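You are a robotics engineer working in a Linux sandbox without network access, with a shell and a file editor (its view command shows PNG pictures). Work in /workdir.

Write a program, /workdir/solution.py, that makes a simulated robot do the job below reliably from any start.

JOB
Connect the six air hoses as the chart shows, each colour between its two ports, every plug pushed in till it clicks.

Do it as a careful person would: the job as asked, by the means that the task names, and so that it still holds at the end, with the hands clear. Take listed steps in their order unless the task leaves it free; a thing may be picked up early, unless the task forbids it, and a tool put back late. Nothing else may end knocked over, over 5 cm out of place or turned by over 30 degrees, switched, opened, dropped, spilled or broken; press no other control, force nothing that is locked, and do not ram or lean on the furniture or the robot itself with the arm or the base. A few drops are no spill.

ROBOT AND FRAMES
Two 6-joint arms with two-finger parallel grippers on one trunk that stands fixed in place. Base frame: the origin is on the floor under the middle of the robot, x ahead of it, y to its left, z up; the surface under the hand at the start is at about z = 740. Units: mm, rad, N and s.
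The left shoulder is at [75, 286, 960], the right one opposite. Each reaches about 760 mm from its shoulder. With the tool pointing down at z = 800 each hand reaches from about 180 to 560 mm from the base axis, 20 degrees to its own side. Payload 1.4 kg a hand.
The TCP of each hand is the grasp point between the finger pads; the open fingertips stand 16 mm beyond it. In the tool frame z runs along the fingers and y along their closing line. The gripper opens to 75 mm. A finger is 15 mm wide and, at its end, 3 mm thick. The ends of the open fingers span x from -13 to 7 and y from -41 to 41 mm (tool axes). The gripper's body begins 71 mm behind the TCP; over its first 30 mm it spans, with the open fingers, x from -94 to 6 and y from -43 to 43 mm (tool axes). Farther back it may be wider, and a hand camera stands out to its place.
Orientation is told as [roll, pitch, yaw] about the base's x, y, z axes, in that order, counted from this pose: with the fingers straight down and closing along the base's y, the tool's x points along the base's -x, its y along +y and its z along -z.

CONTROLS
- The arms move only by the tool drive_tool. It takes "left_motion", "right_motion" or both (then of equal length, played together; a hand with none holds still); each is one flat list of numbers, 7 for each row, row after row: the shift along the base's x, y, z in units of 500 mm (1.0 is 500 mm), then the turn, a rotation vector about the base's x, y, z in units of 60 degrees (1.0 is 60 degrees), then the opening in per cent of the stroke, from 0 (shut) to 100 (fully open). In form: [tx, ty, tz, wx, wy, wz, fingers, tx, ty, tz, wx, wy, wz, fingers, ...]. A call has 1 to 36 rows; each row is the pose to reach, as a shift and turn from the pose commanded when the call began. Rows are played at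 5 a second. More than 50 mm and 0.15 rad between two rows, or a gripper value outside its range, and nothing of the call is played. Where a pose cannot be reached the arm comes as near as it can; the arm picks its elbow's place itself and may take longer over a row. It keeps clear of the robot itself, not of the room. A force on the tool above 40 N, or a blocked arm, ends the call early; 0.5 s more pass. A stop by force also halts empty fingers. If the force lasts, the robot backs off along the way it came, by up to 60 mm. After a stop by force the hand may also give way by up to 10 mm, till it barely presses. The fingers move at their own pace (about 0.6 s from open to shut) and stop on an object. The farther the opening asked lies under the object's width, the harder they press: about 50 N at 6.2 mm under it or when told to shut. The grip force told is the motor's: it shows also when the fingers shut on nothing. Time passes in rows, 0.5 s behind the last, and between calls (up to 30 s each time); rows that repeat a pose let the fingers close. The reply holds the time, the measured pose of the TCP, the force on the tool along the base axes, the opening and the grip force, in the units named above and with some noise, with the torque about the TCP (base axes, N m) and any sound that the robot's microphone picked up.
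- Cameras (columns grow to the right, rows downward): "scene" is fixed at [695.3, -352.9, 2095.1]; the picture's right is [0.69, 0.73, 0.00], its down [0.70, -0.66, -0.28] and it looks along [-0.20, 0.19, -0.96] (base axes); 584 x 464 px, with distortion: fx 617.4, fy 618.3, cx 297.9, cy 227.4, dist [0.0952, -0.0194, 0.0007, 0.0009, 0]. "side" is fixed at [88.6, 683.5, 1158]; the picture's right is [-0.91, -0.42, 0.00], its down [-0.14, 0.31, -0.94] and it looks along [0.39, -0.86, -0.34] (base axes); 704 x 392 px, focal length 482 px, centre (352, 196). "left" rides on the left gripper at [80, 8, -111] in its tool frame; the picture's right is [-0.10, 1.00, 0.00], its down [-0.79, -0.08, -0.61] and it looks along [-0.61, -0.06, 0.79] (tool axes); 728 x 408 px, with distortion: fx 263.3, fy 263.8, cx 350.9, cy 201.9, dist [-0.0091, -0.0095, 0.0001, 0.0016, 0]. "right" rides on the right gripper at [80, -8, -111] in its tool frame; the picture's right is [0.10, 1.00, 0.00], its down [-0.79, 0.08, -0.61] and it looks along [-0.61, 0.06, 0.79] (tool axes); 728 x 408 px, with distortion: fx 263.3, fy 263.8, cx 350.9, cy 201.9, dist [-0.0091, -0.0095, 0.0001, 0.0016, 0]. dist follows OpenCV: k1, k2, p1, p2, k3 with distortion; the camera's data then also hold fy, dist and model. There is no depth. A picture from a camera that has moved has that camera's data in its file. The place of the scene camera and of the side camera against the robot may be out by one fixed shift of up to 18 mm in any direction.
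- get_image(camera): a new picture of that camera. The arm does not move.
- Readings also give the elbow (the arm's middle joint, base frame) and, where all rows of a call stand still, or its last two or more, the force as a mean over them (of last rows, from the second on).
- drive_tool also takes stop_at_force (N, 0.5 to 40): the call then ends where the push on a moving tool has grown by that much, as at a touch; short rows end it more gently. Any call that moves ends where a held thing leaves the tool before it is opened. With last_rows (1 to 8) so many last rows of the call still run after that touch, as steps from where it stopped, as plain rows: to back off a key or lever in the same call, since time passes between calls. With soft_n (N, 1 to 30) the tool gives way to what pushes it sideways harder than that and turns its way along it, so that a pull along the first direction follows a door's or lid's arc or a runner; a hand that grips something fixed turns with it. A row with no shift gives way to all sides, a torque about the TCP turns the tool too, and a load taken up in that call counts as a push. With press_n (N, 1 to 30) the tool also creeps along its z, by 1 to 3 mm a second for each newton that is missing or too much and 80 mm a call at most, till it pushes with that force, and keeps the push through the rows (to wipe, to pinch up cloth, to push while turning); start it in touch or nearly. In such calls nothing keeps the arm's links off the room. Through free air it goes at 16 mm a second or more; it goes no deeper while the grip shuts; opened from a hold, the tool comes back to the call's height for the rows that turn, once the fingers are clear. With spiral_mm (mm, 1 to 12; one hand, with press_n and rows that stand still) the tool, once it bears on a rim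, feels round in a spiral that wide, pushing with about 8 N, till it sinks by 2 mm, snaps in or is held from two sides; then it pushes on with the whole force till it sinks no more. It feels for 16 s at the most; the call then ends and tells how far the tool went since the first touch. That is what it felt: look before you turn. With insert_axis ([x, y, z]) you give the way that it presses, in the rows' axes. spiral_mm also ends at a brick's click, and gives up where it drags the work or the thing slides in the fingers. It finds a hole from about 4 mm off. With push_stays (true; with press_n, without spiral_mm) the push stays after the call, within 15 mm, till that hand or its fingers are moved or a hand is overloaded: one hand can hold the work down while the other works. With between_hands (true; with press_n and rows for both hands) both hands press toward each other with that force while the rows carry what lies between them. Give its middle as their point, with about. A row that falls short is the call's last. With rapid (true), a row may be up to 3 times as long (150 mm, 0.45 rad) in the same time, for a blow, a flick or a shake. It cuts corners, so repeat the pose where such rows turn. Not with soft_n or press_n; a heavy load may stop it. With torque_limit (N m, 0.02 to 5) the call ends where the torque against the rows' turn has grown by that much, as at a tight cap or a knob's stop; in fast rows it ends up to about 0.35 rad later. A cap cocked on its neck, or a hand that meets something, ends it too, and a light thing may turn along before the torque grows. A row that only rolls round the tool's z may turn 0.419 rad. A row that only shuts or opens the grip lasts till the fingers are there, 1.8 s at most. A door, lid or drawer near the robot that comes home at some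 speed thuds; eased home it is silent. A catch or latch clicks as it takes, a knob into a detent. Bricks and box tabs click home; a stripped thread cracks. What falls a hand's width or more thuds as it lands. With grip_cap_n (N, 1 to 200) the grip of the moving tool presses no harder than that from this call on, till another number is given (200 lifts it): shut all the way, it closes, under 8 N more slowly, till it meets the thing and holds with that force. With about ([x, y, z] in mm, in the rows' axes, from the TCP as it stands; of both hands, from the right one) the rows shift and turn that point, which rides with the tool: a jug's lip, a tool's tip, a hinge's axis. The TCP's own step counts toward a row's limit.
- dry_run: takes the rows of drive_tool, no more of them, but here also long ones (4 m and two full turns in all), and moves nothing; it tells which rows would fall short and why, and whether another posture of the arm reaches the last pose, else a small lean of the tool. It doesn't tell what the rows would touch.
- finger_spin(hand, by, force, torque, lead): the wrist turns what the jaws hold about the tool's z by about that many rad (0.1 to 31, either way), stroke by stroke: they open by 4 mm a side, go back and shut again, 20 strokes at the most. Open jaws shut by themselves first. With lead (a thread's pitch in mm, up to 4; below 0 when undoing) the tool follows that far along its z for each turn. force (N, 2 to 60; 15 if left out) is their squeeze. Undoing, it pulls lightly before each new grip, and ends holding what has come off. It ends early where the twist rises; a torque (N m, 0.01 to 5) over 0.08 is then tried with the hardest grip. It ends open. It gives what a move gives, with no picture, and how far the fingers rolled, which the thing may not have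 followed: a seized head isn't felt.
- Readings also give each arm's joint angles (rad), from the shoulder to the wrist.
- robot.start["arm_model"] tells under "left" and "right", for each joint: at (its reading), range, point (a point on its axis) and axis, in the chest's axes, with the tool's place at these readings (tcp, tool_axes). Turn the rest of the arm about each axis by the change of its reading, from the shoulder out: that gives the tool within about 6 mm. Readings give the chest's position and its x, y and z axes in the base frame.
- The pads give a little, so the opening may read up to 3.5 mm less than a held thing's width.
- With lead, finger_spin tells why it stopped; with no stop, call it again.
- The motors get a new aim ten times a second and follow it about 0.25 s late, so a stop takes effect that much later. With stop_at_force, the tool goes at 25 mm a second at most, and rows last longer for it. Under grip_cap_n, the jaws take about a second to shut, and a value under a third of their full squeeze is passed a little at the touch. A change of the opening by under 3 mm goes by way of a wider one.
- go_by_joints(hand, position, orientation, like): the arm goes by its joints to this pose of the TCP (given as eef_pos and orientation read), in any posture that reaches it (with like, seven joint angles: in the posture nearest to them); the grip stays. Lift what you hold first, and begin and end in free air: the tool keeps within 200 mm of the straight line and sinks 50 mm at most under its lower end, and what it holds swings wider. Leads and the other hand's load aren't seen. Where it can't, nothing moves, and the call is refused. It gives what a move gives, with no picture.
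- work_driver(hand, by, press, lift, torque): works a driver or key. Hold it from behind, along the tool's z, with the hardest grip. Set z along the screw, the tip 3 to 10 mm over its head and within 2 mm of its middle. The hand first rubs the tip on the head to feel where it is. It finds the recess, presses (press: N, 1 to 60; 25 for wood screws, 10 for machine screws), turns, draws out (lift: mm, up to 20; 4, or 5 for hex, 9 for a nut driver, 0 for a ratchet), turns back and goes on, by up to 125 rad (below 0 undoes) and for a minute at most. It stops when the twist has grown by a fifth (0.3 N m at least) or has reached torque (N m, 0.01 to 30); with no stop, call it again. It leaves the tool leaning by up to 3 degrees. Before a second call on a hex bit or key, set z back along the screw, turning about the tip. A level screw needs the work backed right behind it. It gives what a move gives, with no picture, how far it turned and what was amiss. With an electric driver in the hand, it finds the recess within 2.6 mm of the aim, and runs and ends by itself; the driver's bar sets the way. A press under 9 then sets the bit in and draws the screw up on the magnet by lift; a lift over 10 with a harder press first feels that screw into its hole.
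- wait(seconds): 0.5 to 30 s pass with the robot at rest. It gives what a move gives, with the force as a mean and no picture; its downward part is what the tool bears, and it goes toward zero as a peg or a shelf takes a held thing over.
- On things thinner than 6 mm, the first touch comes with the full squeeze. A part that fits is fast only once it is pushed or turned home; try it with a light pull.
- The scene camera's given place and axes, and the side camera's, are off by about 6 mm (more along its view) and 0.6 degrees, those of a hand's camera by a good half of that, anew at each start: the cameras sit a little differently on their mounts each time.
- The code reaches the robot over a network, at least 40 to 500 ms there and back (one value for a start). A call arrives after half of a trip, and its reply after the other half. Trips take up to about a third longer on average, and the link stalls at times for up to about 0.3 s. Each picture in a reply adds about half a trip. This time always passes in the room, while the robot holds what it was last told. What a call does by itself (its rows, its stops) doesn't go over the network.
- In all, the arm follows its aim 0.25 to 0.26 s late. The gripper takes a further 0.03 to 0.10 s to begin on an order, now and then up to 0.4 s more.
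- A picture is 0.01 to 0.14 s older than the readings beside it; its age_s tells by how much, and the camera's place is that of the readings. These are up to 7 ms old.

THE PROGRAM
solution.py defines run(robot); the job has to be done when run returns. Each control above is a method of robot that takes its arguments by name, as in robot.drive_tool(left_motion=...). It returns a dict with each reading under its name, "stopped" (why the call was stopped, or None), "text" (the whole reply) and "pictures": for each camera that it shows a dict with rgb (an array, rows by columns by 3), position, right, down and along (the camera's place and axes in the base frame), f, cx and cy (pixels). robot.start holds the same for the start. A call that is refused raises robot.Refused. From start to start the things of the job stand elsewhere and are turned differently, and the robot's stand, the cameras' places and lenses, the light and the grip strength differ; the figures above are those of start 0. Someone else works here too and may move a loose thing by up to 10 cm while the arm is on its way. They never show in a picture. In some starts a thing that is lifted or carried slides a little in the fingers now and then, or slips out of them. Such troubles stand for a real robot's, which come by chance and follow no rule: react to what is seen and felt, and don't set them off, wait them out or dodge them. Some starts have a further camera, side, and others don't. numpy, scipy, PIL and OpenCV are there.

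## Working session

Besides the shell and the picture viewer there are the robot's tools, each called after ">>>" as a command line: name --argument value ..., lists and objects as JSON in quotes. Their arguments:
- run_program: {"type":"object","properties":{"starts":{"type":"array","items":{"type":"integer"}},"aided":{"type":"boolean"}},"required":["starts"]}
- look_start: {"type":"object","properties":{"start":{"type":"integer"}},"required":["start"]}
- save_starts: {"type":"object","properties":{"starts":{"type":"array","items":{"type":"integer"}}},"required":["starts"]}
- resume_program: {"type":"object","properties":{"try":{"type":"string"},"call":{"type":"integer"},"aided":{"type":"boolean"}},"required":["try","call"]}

Start 0 reads:
clock: 0.0
left_eef_pos: [266.3, 66.8, 998.9]
left_orientation: [0.0, -0.007, -0.005]
left_contact_force: [0.4, 0.9, -0.8]
left_torque: [0.0, -0.01, -0.01]
left_gripper_width: 75.0
left_finger_force: 0.0
left_joint angles: [0.752, 0.269, 0.0, 1.443, 1.424, 1.574, 0.749]
left_elbow: [125.9, 238.0, 1215.1]
right_eef_pos: [320.0, -230.9, 999.2]
right_orientation: [0.007, -0.001, 0.005]
right_contact_force: [0.6, -0.4, -1.0]
right_torque: [-0.01, -0.01, 0.01]
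right_gripper_width: 75.0
right_finger_force: 0.1
right_joint angles: [0.22, 0.15, 0.0, 1.587, 1.401, 1.564, 0.215]
right_elbow: [117.8, -286.8, 1220.9]
chest position: [0.0, -0.2, 959.9]
chest axes: [[1.0, 0.0, 0.0], [0.0, 1.0, 0.0], [0.0, 0.0, 1.0]]
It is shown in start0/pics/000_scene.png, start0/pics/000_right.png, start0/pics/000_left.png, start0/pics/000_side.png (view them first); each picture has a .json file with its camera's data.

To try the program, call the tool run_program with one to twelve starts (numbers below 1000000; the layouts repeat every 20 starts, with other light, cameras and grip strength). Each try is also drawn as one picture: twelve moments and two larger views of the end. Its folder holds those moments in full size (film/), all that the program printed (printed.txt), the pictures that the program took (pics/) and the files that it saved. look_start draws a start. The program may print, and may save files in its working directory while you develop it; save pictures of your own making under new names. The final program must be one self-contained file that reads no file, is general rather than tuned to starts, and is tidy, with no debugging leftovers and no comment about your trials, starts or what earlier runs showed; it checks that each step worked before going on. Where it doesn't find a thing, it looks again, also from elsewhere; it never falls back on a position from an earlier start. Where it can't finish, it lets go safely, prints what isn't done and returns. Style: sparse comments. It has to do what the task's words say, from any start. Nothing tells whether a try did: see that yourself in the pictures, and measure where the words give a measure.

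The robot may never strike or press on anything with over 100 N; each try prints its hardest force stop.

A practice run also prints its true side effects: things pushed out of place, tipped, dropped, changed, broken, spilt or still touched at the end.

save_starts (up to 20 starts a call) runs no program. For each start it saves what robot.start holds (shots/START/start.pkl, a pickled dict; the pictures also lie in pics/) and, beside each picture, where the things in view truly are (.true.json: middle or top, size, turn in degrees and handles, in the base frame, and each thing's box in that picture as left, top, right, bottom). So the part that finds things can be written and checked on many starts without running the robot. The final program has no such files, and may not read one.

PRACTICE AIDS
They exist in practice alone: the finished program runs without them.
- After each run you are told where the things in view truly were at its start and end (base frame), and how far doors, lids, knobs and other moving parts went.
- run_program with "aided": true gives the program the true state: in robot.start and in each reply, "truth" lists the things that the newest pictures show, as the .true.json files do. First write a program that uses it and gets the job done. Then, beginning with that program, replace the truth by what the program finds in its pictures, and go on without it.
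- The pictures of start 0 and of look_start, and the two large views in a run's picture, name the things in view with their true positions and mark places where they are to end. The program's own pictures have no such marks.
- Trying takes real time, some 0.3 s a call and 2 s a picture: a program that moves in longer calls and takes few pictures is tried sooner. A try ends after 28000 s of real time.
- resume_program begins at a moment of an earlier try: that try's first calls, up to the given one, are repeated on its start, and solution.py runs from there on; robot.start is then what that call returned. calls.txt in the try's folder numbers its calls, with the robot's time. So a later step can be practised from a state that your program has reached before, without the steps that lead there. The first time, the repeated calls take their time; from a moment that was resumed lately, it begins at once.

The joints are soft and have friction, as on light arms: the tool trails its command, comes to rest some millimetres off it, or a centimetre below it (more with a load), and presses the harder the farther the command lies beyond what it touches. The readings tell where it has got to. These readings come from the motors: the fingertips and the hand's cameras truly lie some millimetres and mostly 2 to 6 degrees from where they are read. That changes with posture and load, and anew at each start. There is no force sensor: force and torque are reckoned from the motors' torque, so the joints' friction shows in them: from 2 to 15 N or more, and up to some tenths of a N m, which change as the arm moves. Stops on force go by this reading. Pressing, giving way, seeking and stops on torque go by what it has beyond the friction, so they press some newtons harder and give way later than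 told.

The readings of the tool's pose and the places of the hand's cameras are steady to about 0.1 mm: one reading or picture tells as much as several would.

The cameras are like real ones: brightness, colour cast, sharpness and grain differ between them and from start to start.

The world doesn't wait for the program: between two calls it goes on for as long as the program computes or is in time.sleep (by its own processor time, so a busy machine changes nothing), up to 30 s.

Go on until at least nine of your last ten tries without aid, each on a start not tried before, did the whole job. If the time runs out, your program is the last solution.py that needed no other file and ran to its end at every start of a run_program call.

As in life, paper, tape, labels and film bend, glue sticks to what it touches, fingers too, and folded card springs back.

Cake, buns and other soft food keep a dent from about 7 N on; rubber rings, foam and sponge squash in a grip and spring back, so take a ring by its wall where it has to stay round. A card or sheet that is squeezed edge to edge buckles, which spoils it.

```bash
cd /workdir; ls -laR . | head -50; for f in start0/pics/*.json; do echo $f; cat $f; echo; done; nproc; free -g; python3 -c "import cv2, scipy, numpy; print(cv2.__version__, scipy.__version__, numpy.__version__)"
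```

```text
.:
total 16
drwxr-xr-x  4 agent agent 4096 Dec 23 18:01 .
drwxr-xr-x 22 root  root  4096 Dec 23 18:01 ..
drwxr-xr-x  2 agent agent 4096 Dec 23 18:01 pics
drwxr-xr-x  3 agent agent 4096 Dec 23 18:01 start0

./pics:
total 8
drwxr-xr-x 2 agent agent 4096 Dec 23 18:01 .
drwxr-xr-x 4 agent agent 4096 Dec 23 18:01 ..

./start0:
total 12
drwxr-xr-x 3 agent agent 4096 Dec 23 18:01 .
drwxr-xr-x 4 agent agent 4096 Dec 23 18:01 ..
drwxr-xr-x 2 agent agent 4096 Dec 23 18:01 pics

./start0/pics:
total 1644
drwxr-xr-x 2 agent agent   4096 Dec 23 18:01 .
drwxr-xr-x 3 agent agent   4096 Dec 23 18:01 ..
-rw-r--r-- 1 agent agent    275 Jan  1  1970 000_left.json
-rw-r--r-- 1 agent agent 395786 Jan  1  1970 000_left.png
-rw-r--r-- 1 agent agent    276 Jan  1  1970 000_right.json
-rw-r--r-- 1 agent agent 459076 Jan  1  1970 000_right.png
-rw-r--r-- 1 agent agent    272 Jan  1  1970 000_scene.json
-rw-r--r-- 1 agent agent 382965 Jan  1  1970 000_scene.png
-rw-r--r-- 1 agent agent    194 Jan  1  1970 000_side.json
-rw-r--r-- 1 agent agent 413318 Jan  1  1970 000_side.png
start0/pics/000_left.json
{"position": [183.4, 75.5, 1110.1], "right": [0.1015, 0.9948, -0.0008], "down": [0.7828, -0.0794, 0.6172], "along": [0.6139, -0.0632, -0.7868], "f": 263.3, "cx": 350.9, "cy": 201.9, "fy": 263.8, "dist": [-0.0091, -0.0095, 0.0001, 0.0016, 0], "model": "radial", "age_s": 0.03}
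start0/pics/000_right.json
{"position": [238.4, -239.8, 1108.8], "right": [-0.1039, 0.9946, 0.0064], "down": [0.7852, 0.0781, 0.6142], "along": [0.6104, 0.0689, -0.7891], "f": 263.3, "cx": 350.9, "cy": 201.9, "fy": 263.8, "dist": [-0.0091, -0.0095, 0.0001, 0.0016, 0], "model": "radial", "age_s": 0.044}
start0/pics/000_scene.json
{"position": [695.3, -352.9, 2095.1], "right": [0.6864, 0.7273, 0.0], "down": [0.699, -0.6597, -0.276], "along": [-0.2008, 0.1895, -0.9611], "f": 617.4, "cx": 297.9, "cy": 227.4, "fy": 618.3, "dist": [0.0952, -0.0194, 0.0007, 0.0009, 0], "model": "radial", "age_s": 0.087}
start0/pics/000_side.json
{"position": [88.6, 683.5, 1158.0], "right": [-0.9094, -0.4159, 0.0], "down": [-0.14, 0.3062, -0.9416], "along": [0.3916, -0.8563, -0.3367], "f": 481.8, "cx": 352.0, "cy": 196.0, "age_s": 0.069}
2
               total        used        free      shared  buff/cache   available
Mem:               3           0           3           0           0           3
Swap:              0           0           0
4.12.0 1.16.1 2.3.5
```

View /workdir/start0/pics/000_scene.png

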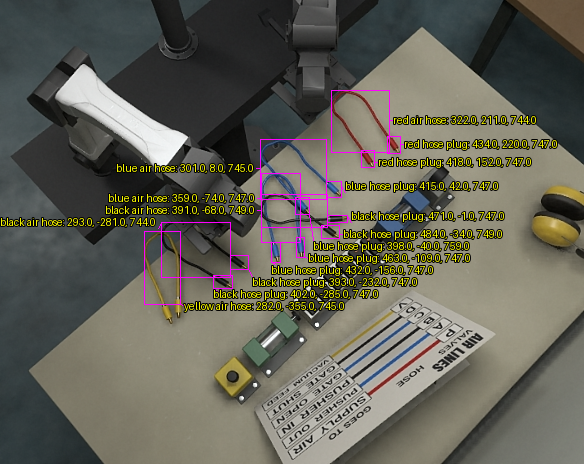

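View /workdir/start0/pics/000_right.png

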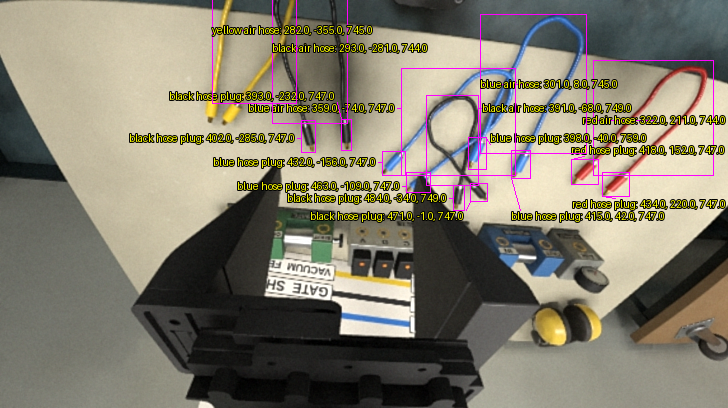

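View /workdir/start0/pics/000_left.png

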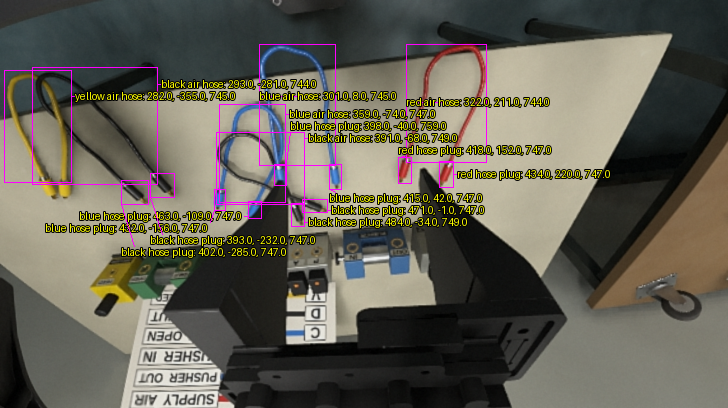

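View /workdir/start0/pics/000_side.png

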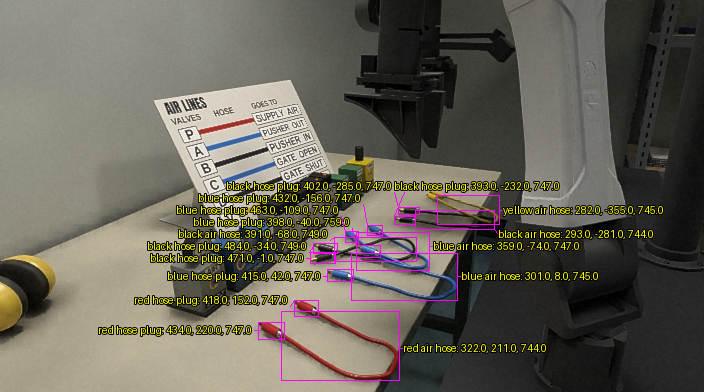

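>>> save_starts --starts '[0,1,2,3,4,5,6,7,8,9,10,11,12,13,14,15,16,17,18,19]'

```text
shots/0: start.pkl, pics/000_scene.true.json, pics/000_right.true.json, pics/000_left.true.json, pics/000_side.true.json
shots/1: start.pkl, pics/000_scene.true.json, pics/000_right.true.json, pics/000_left.true.json, pics/000_side.true.json
shots/2: start.pkl, pics/000_scene.true.json, pics/000_right.true.json, pics/000_left.true.json, pics/000_side.true.json
shots/3: start.pkl, pics/000_scene.true.json, pics/000_right.true.json, pics/000_left.true.json, pics/000_side.true.json
shots/4: start.pkl, pics/000_scene.true.json, pics/000_right.true.json, pics/000_left.true.json, pics/000_side.true.json
shots/5: start.pkl, pics/000_scene.true.json, pics/000_right.true.json, pics/000_left.true.json, pics/000_side.true.json
shots/6: start.pkl, pics/000_scene.true.json, pics/000_right.true.json, pics/000_left.true.json, pics/000_side.true.json
shots/7: start.pkl, pics/000_scene.true.json, pics/000_right.true.json, pics/000_left.true.json, pics/000_side.true.json
shots/8: start.pkl, pics/000_scene.true.json, pics/000_right.true.json, pics/000_left.true.json, pics/000_side.true.json
shots/9: start.pkl, pics/000_scene.true.json, pics/000_right.true.json, pics/000_left.true.json, pics/000_side.true.json
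shots/10: start.pkl, pics/000_scene.true.json, pics/000_right.true.json, pics/000_left.true.json, pics/000_side.true.json
shots/11: start.pkl, pics/000_scene.true.json, pics/000_right.true.json, pics/000_left.true.json, pics/000_side.true.json
shots/12: start.pkl, pics/000_scene.true.json, pics/000_right.true.json, pics/000_left.true.json, pics/000_side.true.json
shots/13: start.pkl, pics/000_scene.true.json, pics/000_right.true.json, pics/000_left.true.json, pics/000_side.true.json
shots/14: start.pkl, pics/000_scene.true.json, pics/000_right.true.json, pics/000_left.true.json, pics/000_side.true.json
shots/15: start.pkl, pics/000_scene.true.json, pics/000_right.true.json, pics/000_left.true.json, pics/000_side.true.json
shots/16: start.pkl, pics/000_scene.true.json, pics/000_right.true.json, pics/000_left.true.json, pics/000_side.true.json
shots/17: start.pkl, pics/000_scene.true.json, pics/000_right.true.json, pics/000_left.true.json, pics/000_side.true.json
shots/18: start.pkl, pics/000_scene.true.json, pics/000_right.true.json, pics/000_left.true.json, pics/000_side.true.json
shots/19: start.pkl, pics/000_scene.true.json, pics/000_right.true.json, pics/000_left.true.json, pics/000_side.true.json
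```

```bash
cd /workdir; ls shots/0 shots/0/pics; cat shots/0/pics/000_scene.true.json; python3 -c "
import pickle
d=pickle.load(open('shots/0/start.pkl','rb'))
for k,v in d.items():
    if k!='pictures': print(k, v)
for k,v in d['pictures'].items():
    print(k,{a:(b.shape if hasattr(b,'shape') else b) for a,b in v.items()})
"; pip list 2>/dev/null
```

```text
shots/0:
pics
start.pkl

shots/0/pics:
000_left.json
000_left.png
000_left.true.json
000_right.json
000_right.png
000_right.true.json
000_scene.json
000_scene.png
000_scene.true.json
000_side.json
000_side.png
000_side.true.json
{"time_s": 0.0, "things": [{"name": "red air hose", "centre": [322.0, 211.0, 744.0], "corners": [[263.0, 242.0, 743.0], [257.0, 196.0, 743.0], [397.0, 157.0, 747.0], [414.0, 225.0, 747.0]], "top_z": 747.0, "box": [331, 90, 389, 152]}, {"name": "red hose plug", "centre": [418.0, 152.0, 747.0], "size": [14.0, 14.0, 46.0], "yaw": -104.0, "tilt": 90, "foot_top_z": [740.0, 754.0], "box": [361, 150, 374, 167]}, {"name": "red hose plug", "centre": [434.0, 220.0, 747.0], "size": [14.0, 14.0, 46.0], "yaw": -104.0, "tilt": 90, "foot_top_z": [740.0, 754.0], "box": [387, 136, 400, 153]}, {"name": "blue air hose", "centre": [301.0, 8.0, 745.0], "corners": [[244.0, 38.0, 743.0], [234.0, -16.0, 742.0], [377.0, -39.0, 757.0], [394.0, 42.0, 747.0]], "top_z": 757.0, "box": [260, 139, 326, 199]}, {"name": "blue hose plug", "centre": [398.0, -40.0, 759.0], "size": [14.0, 14.0, 46.0], "yaw": -95.0, "tilt": 95, "foot_top_z": [749.0, 768.0], "box": [295, 197, 309, 214]}, {"name": "blue hose plug", "centre": [415.0, 42.0, 747.0], "size": [14.0, 14.0, 46.0], "yaw": -89.0, "tilt": 90, "foot_top_z": [740.0, 754.0], "box": [326, 181, 341, 197]}, {"name": "black air hose", "centre": [391.0, -68.0, 749.0], "corners":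 [[458.0, -18.0, 748.0], [330.0, -68.0, 746.0], [344.0, -117.0, 754.0], [463.0, -37.0, 746.0]], "top_z": 755.0, "box": [261, 194, 327, 227]}, {"name": "black hose plug", "centre": [484.0, -34.0, 749.0], "size": [14.0, 14.0, 46.0], "yaw": 96.0, "tilt": 98, "foot_top_z": [738.0, 760.0], "box": [321, 225, 339, 238]}, {"name": "black hose plug", "centre": [471.0, -1.0, 747.0], "size": [14.0, 14.0, 46.0], "yaw": 141.0, "tilt": 89, "foot_top_z": [739.0, 756.0], "box": [327, 215, 347, 222]}, {"name": "blue air hose", "centre": [359.0, -74.0, 747.0], "corners": [[320.0, -22.0, 752.0], [292.0, -58.0, 746.0], [414.0, -145.0, 747.0], [446.0, -96.0, 748.0]], "top_z": 752.0, "box": [261, 173, 300, 242]}, {"name": "blue hose plug", "centre": [463.0, -109.0, 747.0], "size": [14.0, 14.0, 46.0], "yaw": -127.0, "tilt": 88, "foot_top_z": [739.0, 756.0], "box": [296, 237, 304, 257]}, {"name": "blue hose plug", "centre": [432.0, -156.0, 747.0], "size": [14.0, 14.0, 46.0], "yaw": -120.0, "tilt": 90, "foot_top_z": [739.0, 755.0], "box": [271, 242, 280, 262]}, {"name": "black air hose", "centre": [293.0, -281.0, 744.0], "corners": [[372.0, -235.0, 747.0], [222.0, -276.0, 745.0], [235.0, -316.0, 745.0], [382.0, -291.0, 747.0]], "top_z": 747.0, "box": [161, 222, 230, 277]}, {"name": "black hose plug", "centre": [393.0, -232.0, 747.0], "size": [14.0, 14.0, 46.0], "yaw": -80.0, "tilt": 90, "foot_top_z": [740.0, 754.0], "box": [230, 255, 248, 269]}, {"name": "black hose plug", "centre": [402.0, -285.0, 747.0], "size": [14.0, 14.0, 46.0], "yaw": -75.0, "tilt": 90, "foot_top_z": [740.0, 754.0], "box": [213, 275, 232, 288]}, {"name": "yellow air hose", "centre": [282.0, -355.0, 745.0], "corners": [[225.0, -307.0, 740.0], [217.0, -349.0, 738.0], [352.0, -411.0, 747.0], [361.0, -378.0, 749.0]], "top_z":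 749.0, "box": [144, 231, 180, 304]}]}stopped None
text clock: 0.0
left_eef_pos: [266.3, 66.8, 998.9]
left_orientation: [0.0, -0.007, -0.005]
left_contact_force: [0.4, 0.9, -0.8]
left_torque: [0.0, -0.01, -0.01]
left_gripper_width: 75.0
left_finger_force: 0.0
left_joint angles: [0.752, 0.269, 0.0, 1.443, 1.424, 1.574, 0.749]
left_elbow: [125.9, 238.0, 1215.1]
right_eef_pos: [320.0, -230.9, 999.2]
right_orientation: [0.007, -0.001, 0.005]
right_contact_force: [0.6, -0.4, -1.0]
right_torque: [-0.01, -0.01, 0.01]
right_gripper_width: 75.0
right_finger_force: 0.1
right_joint angles: [0.22, 0.15, 0.0, 1.587, 1.401, 1.564, 0.215]
right_elbow: [117.8, -286.8, 1220.9]
chest position: [0.0, -0.2, 959.9]
chest axes: [[1.0, 0.0, 0.0], [0.0, 1.0, 0.0], [0.0, 0.0, 1.0]]
clock 0.0
left_eef_pos [266.3, 66.8, 998.9]
left_orientation [0.0, -0.007, -0.005]
left_contact_force [0.4, 0.9, -0.8]
left_torque [0.0, -0.01, -0.01]
left_gripper_width 75.0
left_finger_force 0.0
left_joint angles [0.752, 0.269, 0.0, 1.443, 1.424, 1.574, 0.749]
left_elbow [125.9, 238.0, 1215.1]
right_eef_pos [320.0, -230.9, 999.2]
right_orientation [0.007, -0.001, 0.005]
right_contact_force [0.6, -0.4, -1.0]
right_torque [-0.01, -0.01, 0.01]
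right_gripper_width 75.0
right_finger_force 0.1
right_joint angles [0.22, 0.15, 0.0, 1.587, 1.401, 1.564, 0.215]
right_elbow [117.8, -286.8, 1220.9]
chest position [0.0, -0.2, 959.9]
chest axes [[1.0, 0.0, 0.0], [0.0, 1.0, 0.0], [0.0, 0.0, 1.0]]
arm_model {'left': {'at': [0.75311, 0.26791, 0.0, 1.44356, 1.42489, 1.57481, 0.74805], 'range': [[-2.58309, 3.01942], [-1.53589, 2.05949], [0.0, 0.0], [0.03491, 3.05433], [-1.53589, 1.53589], [0.03491, 3.10669], [-2.05949, 2.05949]], 'point': [[60.0, 300.0, -40.9], [74.6, 286.3, 0.0], [74.6, 286.3, 0.0], [125.6, 238.5, 254.6], [308.7, 66.8, 279.6], [337.8, 39.6, 205.8], [309.2, 66.6, 170.3]], 'axis': [[0.0, 0.0, -1.0], [0.6839, 0.7296, 0.0], [0.0, 0.0, 0.0], [0.6839, 0.7296, 0.0], [0.6839, 0.7296, 0.0], [0.7296, -0.6839, 0.0053], [-0.0065, 0.0007, 1.0]], 'slides': [False, False, False, False, False, False, False], 'tcp': [266.1, 66.7, 39.0], 'tool_axes': [[-1.0, 0.0051, -0.0065], [0.0051, 1.0, -0.0007], [0.0065, -0.0007, -1.0]]}, 'right': {'at': [0.22061, 0.14992, 0.0, 1.5872, 1.40063, 1.56416, 0.2152], 'range': [[-2.58309, 3.01942], [-1.53589, 2.05949], [0.0, 0.0], [0.03491, 3.05433], [-1.53589, 1.53589], [0.03491, 3.10669], [-2.05949, 2.05949]], 'point': [[60.0, -300.0, -40.9], [79.5, -295.6, 0.0], [79.5, -295.6, 0.0], [118.0, -287.0, 261.0], [363.4, -231.9, 279.7], [402.2, -223.2, 205.8], [363.8, -231.6, 170.4]], 'axis': [[0.0, 0.0, 1.0], [-0.2188, 0.9758, 0.0], [0.0, 0.0, 0.0], [-0.2188, 0.9758, 0.0], [-0.2188, 0.9758, 0.0], [-0.9758, -0.2188, -0.0039], [0.0023, 0.0073, -1.0]], 'slides': [False, False, False, False, False, False, False], 'tcp': [320.1, -230.9, 39.3], 'tool_axes': [[-1.0, -0.0055, -0.0024], [-0.0055, 1.0, 0.0073], [0.0023, 0.0073, -1.0]]}}
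scene {'position': (3,), 'right': (3,), 'down': (3,), 'along': (3,), 'f': 617.4, 'cx': 297.9, 'cy': 227.4, 'fy': 618.3, 'dist': (5,), 'model': 'radial', 'age_s': 0.087, 'rgb': (464, 584, 3)}
right {'position': (3,), 'right': (3,), 'down': (3,), 'along': (3,), 'f': 263.3, 'cx': 350.9, 'cy': 201.9, 'fy': 263.8, 'dist': (5,), 'model': 'radial', 'age_s': 0.044, 'rgb': (408, 728, 3)}
left {'position': (3,), 'right': (3,), 'down': (3,), 'along': (3,), 'f': 263.3, 'cx': 350.9, 'cy': 201.9, 'fy': 263.8, 'dist': (5,), 'model': 'radial', 'age_s': 0.03, 'rgb': (408, 728, 3)}
side {'position': (3,), 'right': (3,), 'down': (3,), 'along': (3,), 'f': 481.8, 'cx': 352.0, 'cy': 196.0, 'age_s': 0.069, 'rgb': (392, 704, 3)}
```

```bash
cd /workdir; mkdir -p v; python3 -c "
import pickle, cv2, numpy as np
for s0 in (0,6,12,18):
    ims=[]
    for s in range(s0,min(20,s0+6)):
        d=pickle.load(open(f'shots/{s}/start.pkl','rb'))
        im=d['pictures']['scene']['rgb'][:,:,::-1].copy()
        print(s, im.shape, list(d['pictures']), d['left_eef_pos'], d['right_eef_pos'], d['chest position'], d['pictures']['scene']['position'], d['pictures']['scene']['f'], d['pictures']['left']['f'], d['pictures']['left']['rgb'].shape)
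        c=np.zeros((520,660,3),np.uint8); h,w=im.shape[:2]; c[:min(h,520),:min(w,660)]=im[:520,:660]
        cv2.putText(c,str(s),(5,25),0,1,(0,255,255),2)
        ims.append(c)
    while len(ims)<6: ims.append(np.zeros_like(ims[0]))
    cv2.imwrite(f'v/sc{s0}.png',np.vstack([np.hstack(ims[:3]),np.hstack(ims[3:])]))
"; python3 -m pip list 2>/dev/null | head -50; which gcc g++ cc
```

```text
0 (464, 584, 3) ['scene', 'right', 'left', 'side'] [266.3, 66.8, 998.9] [320.0, -230.9, 999.2] [0.0, -0.2, 959.9] [ 695.3 -352.9 2095.1] 617.4 263.3 (408, 728, 3)
1 (464, 584, 3) ['scene', 'right', 'left', 'side'] [263.4, 70.9, 999.1] [298.8, -148.9, 999.3] [-0.2, -0.2, 959.9] [  37.9  704.9 1077.7] 589.3 263.3 (408, 728, 3)
2 (464, 584, 3) ['scene', 'right', 'left', 'side'] [307.2, 128.8, 999.5] [264.7, -71.7, 999.4] [0.1, -0.1, 960.0] [ 339.3  823.1 1086.2] 490.1 263.3 (408, 728, 3)
3 (464, 584, 3) ['scene', 'right', 'left', 'side'] [263.1, 72.3, 999.5] [319.4, -277.4, 999.1] [0.1, 0.0, 960.0] [  13.6 -845.7 1238.7] 575.7 263.3 (408, 728, 3)
4 (464, 584, 3) ['scene', 'right', 'left', 'side'] [260.4, 86.5, 999.1] [297.1, -152.7, 999.3] [0.2, 0.0, 959.7] [ 127.  -863.6 1059.3] 579.3 263.3 (408, 728, 3)
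5 (464, 584, 3) ['scene', 'right', 'left', 'side'] [330.9, 215.0, 999.5] [267.7, -56.2, 999.6] [-0.1, -0.1, 959.9] [ 181.4  873.9 1121.6] 533.4 263.3 (408, 728, 3)
6 (464, 584, 3) ['scene', 'right', 'left', 'side'] [285.2, 171.9, 999.6] [265.1, -69.5, 999.3] [0.1, -0.0, 960.0] [ 557.5  115.2 1834.7] 499.2 263.3 (408, 728, 3)
7 (464, 584, 3) ['scene', 'right', 'left', 'side'] [260.8, 85.4, 998.9] [303.8, -141.4, 999.7] [0.0, 0.2, 960.0] [ 172.   742.8 1164.7] 535.5 263.3 (408, 728, 3)
8 (464, 584, 3) ['scene', 'right', 'left', 'side'] [305.0, 250.0, 1032.9] [271.3, -33.3, 999.6] [0.1, -0.0, 960.1] [ 285.5 -637.6 1390.6] 486.1 263.3 (408, 728, 3)
9 (464, 584, 3) ['scene', 'right', 'left', 'side'] [266.2, 67.1, 998.9] [288.6, -168.4, 999.0] [-0.1, 0.1, 960.1] [ 647.1   -8.6 2117.4] 617.4 263.3 (408, 728, 3)
10 (464, 584, 3) ['scene', 'right', 'left', 'side'] [325.6, 222.2, 999.4] [266.5, -58.2, 999.8] [0.0, 0.1, 960.1] [ 654.4  268.1 1731.5] 495.4 263.3 (408, 728, 3)
11 (464, 584, 3) ['scene', 'right', 'left', 'side'] [262.7, 80.0, 999.0] [305.6, -137.7, 999.3] [0.0, 0.0, 959.9] [ 281.5 -831.2 1157.1] 513.0 263.3 (408, 728, 3)
12 (464, 584, 3) ['scene', 'right', 'left', 'side'] [258.9, 86.8, 999.1] [292.6, -161.4, 999.3] [0.1, -0.0, 959.9] [ 581.1 -289.8 1794.8] 494.3 263.3 (408, 728, 3)
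13 (464, 584, 3) ['scene', 'right', 'left', 'side'] [329.2, 218.3, 999.2] [281.9, -430.8, 997.9] [0.0, -0.0, 959.9] [ 193.7  862.4 1138.3] 527.5 263.3 (408, 728, 3)
14 (464, 584, 3) ['scene', 'right', 'left', 'side'] [321.7, 229.0, 999.1] [274.3, -9.9, 999.5] [-0.0, -0.0, 960.0] [  49.9  932.5 1084.4] 565.8 263.3 (408, 728, 3)
15 (464, 584, 3) ['scene', 'right', 'left', 'side'] [296.4, 154.5, 999.3] [258.8, -90.7, 1020.1] [0.1, 0.0, 960.0] [ 662.   345.6 2122.6] 617.4 263.3 (408, 728, 3)
16 (464, 584, 3) ['scene', 'right', 'left', 'side'] [313.5, 115.7, 999.5] [305.8, -135.1, 999.5] [-0.1, 0.1, 960.0] [  54.1  682.9 1151.3] 575.0 263.3 (408, 728, 3)
17 (464, 584, 3) ['scene', 'right', 'left', 'side'] [288.3, 167.2, 1032.4] [306.1, -132.3, 999.2] [-0.0, 0.0, 960.1] [ 585.1  142.5 1751.6] 478.8 263.3 (408, 728, 3)
18 (464, 584, 3) ['scene', 'right', 'left', 'side'] [285.5, 174.5, 999.0] [269.3, -46.0, 999.6] [0.2, 0.0, 960.0] [ 266.4  917.  1127.9] 561.0 263.3 (408, 728, 3)
19 (464, 584, 3) ['scene', 'right', 'left', 'side'] [290.3, 164.1, 999.2] [261.8, -81.9, 999.3] [0.0, 0.2, 960.2] [ 202.8  845.8 1109.9] 526.5 263.3 (408, 728, 3)which: no gcc in (/usr/local/sbin:/usr/local/bin:/usr/sbin:/usr/bin:/sbin:/bin)
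which: no g++ in (/usr/local/sbin:/usr/local/bin:/usr/sbin:/usr/bin:/sbin:/bin)
which: no cc in (/usr/local/sbin:/usr/local/bin:/usr/sbin:/usr/bin:/sbin:/bin)
```

View /workdir/v/sc0.png

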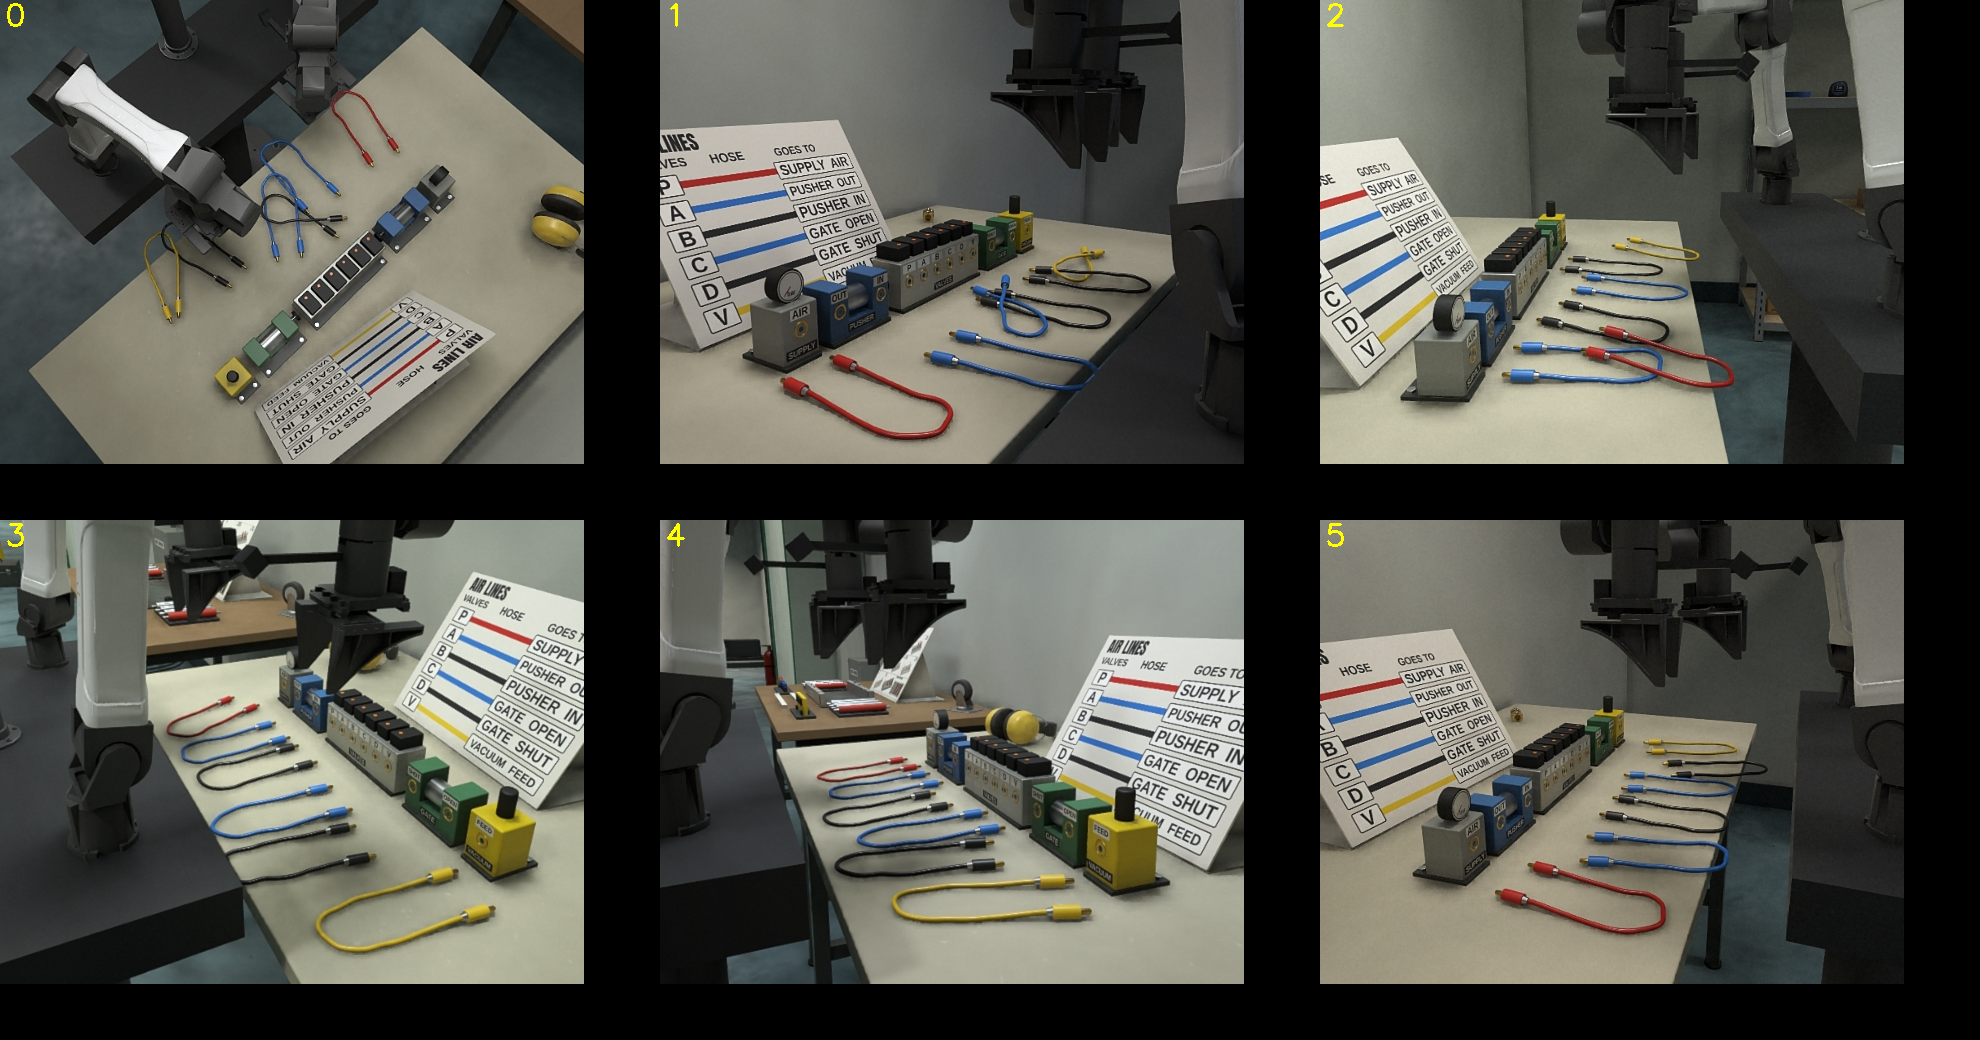

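View /workdir/v/sc6.png

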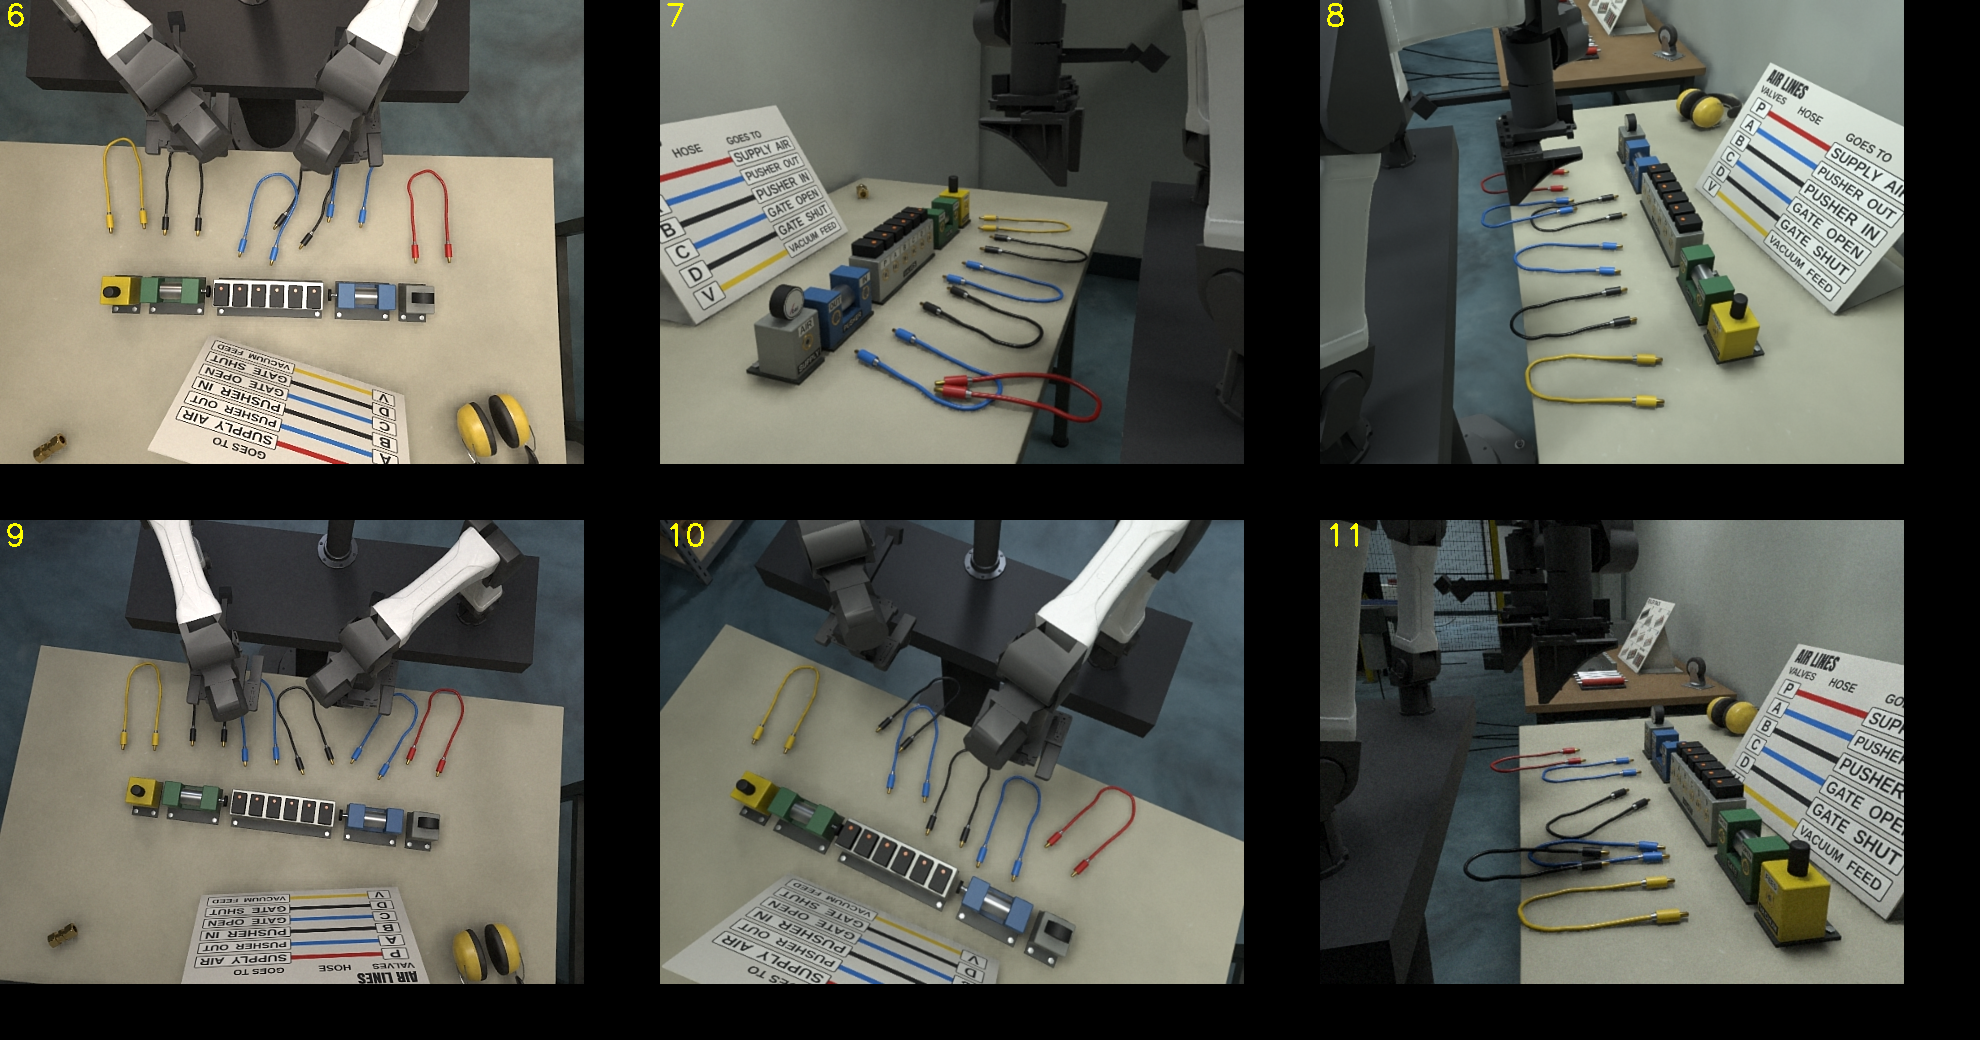

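View /workdir/v/sc12.png

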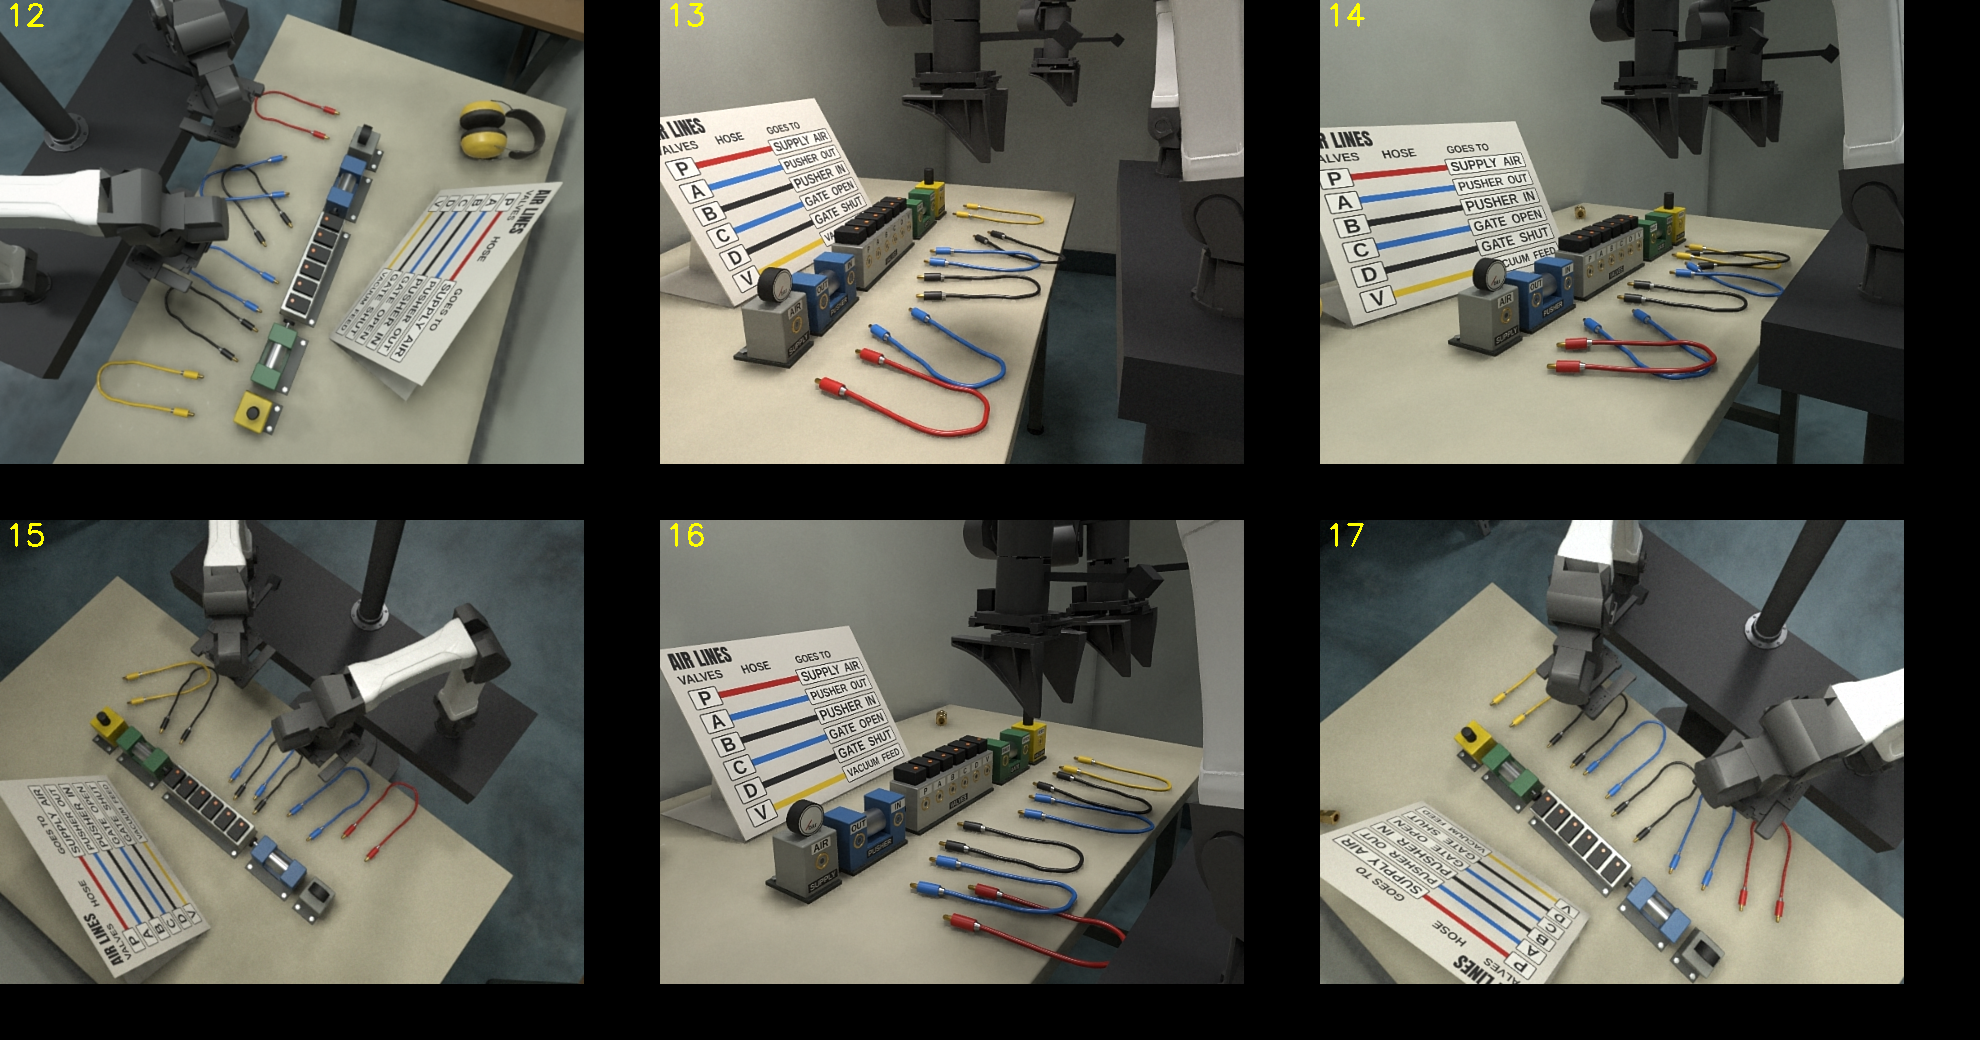

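```bash
cd /workdir; python3 -c "
import json,glob
names={}
for s in range(20):
    seen=set()
    for c in ('scene','left','right','side'):
        t=json.load(open(f'shots/{s}/pics/000_{c}.true.json'))
        for th in t['things']:
            names.setdefault(th['name'],[]).append((s,c,th))
for n,v in names.items(): print(n,len(v), v[0])
"
```

```text
red air hose 80 (0, 'scene', {'name': 'red air hose', 'centre': [322.0, 211.0, 744.0], 'corners': [[263.0, 242.0, 743.0], [257.0, 196.0, 743.0], [397.0, 157.0, 747.0], [414.0, 225.0, 747.0]], 'top_z': 747.0, 'box': [331, 90, 389, 152]})
red hose plug 160 (0, 'scene', {'name': 'red hose plug', 'centre': [418.0, 152.0, 747.0], 'size': [14.0, 14.0, 46.0], 'yaw': -104.0, 'tilt': 90, 'foot_top_z': [740.0, 754.0], 'box': [361, 150, 374, 167]})
blue air hose 160 (0, 'scene', {'name': 'blue air hose', 'centre': [301.0, 8.0, 745.0], 'corners': [[244.0, 38.0, 743.0], [234.0, -16.0, 742.0], [377.0, -39.0, 757.0], [394.0, 42.0, 747.0]], 'top_z': 757.0, 'box': [260, 139, 326, 199]})
blue hose plug 320 (0, 'scene', {'name': 'blue hose plug', 'centre': [398.0, -40.0, 759.0], 'size': [14.0, 14.0, 46.0], 'yaw': -95.0, 'tilt': 95, 'foot_top_z': [749.0, 768.0], 'box': [295, 197, 309, 214]})
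black air hose 160 (0, 'scene', {'name': 'black air hose', 'centre': [391.0, -68.0, 749.0], 'corners': [[458.0, -18.0, 748.0], [330.0, -68.0, 746.0], [344.0, -117.0, 754.0], [463.0, -37.0, 746.0]], 'top_z': 755.0, 'box': [261, 194, 327, 227]})
black hose plug 320 (0, 'scene', {'name': 'black hose plug', 'centre': [484.0, -34.0, 749.0], 'size': [14.0, 14.0, 46.0], 'yaw': 96.0, 'tilt': 98, 'foot_top_z': [738.0, 760.0], 'box': [321, 225, 339, 238]})
yellow air hose 80 (0, 'scene', {'name': 'yellow air hose', 'centre': [282.0, -355.0, 745.0], 'corners': [[225.0, -307.0, 740.0], [217.0, -349.0, 738.0], [352.0, -411.0, 747.0], [361.0, -378.0, 749.0]], 'top_z': 749.0, 'box': [144, 231, 180, 304]})
```

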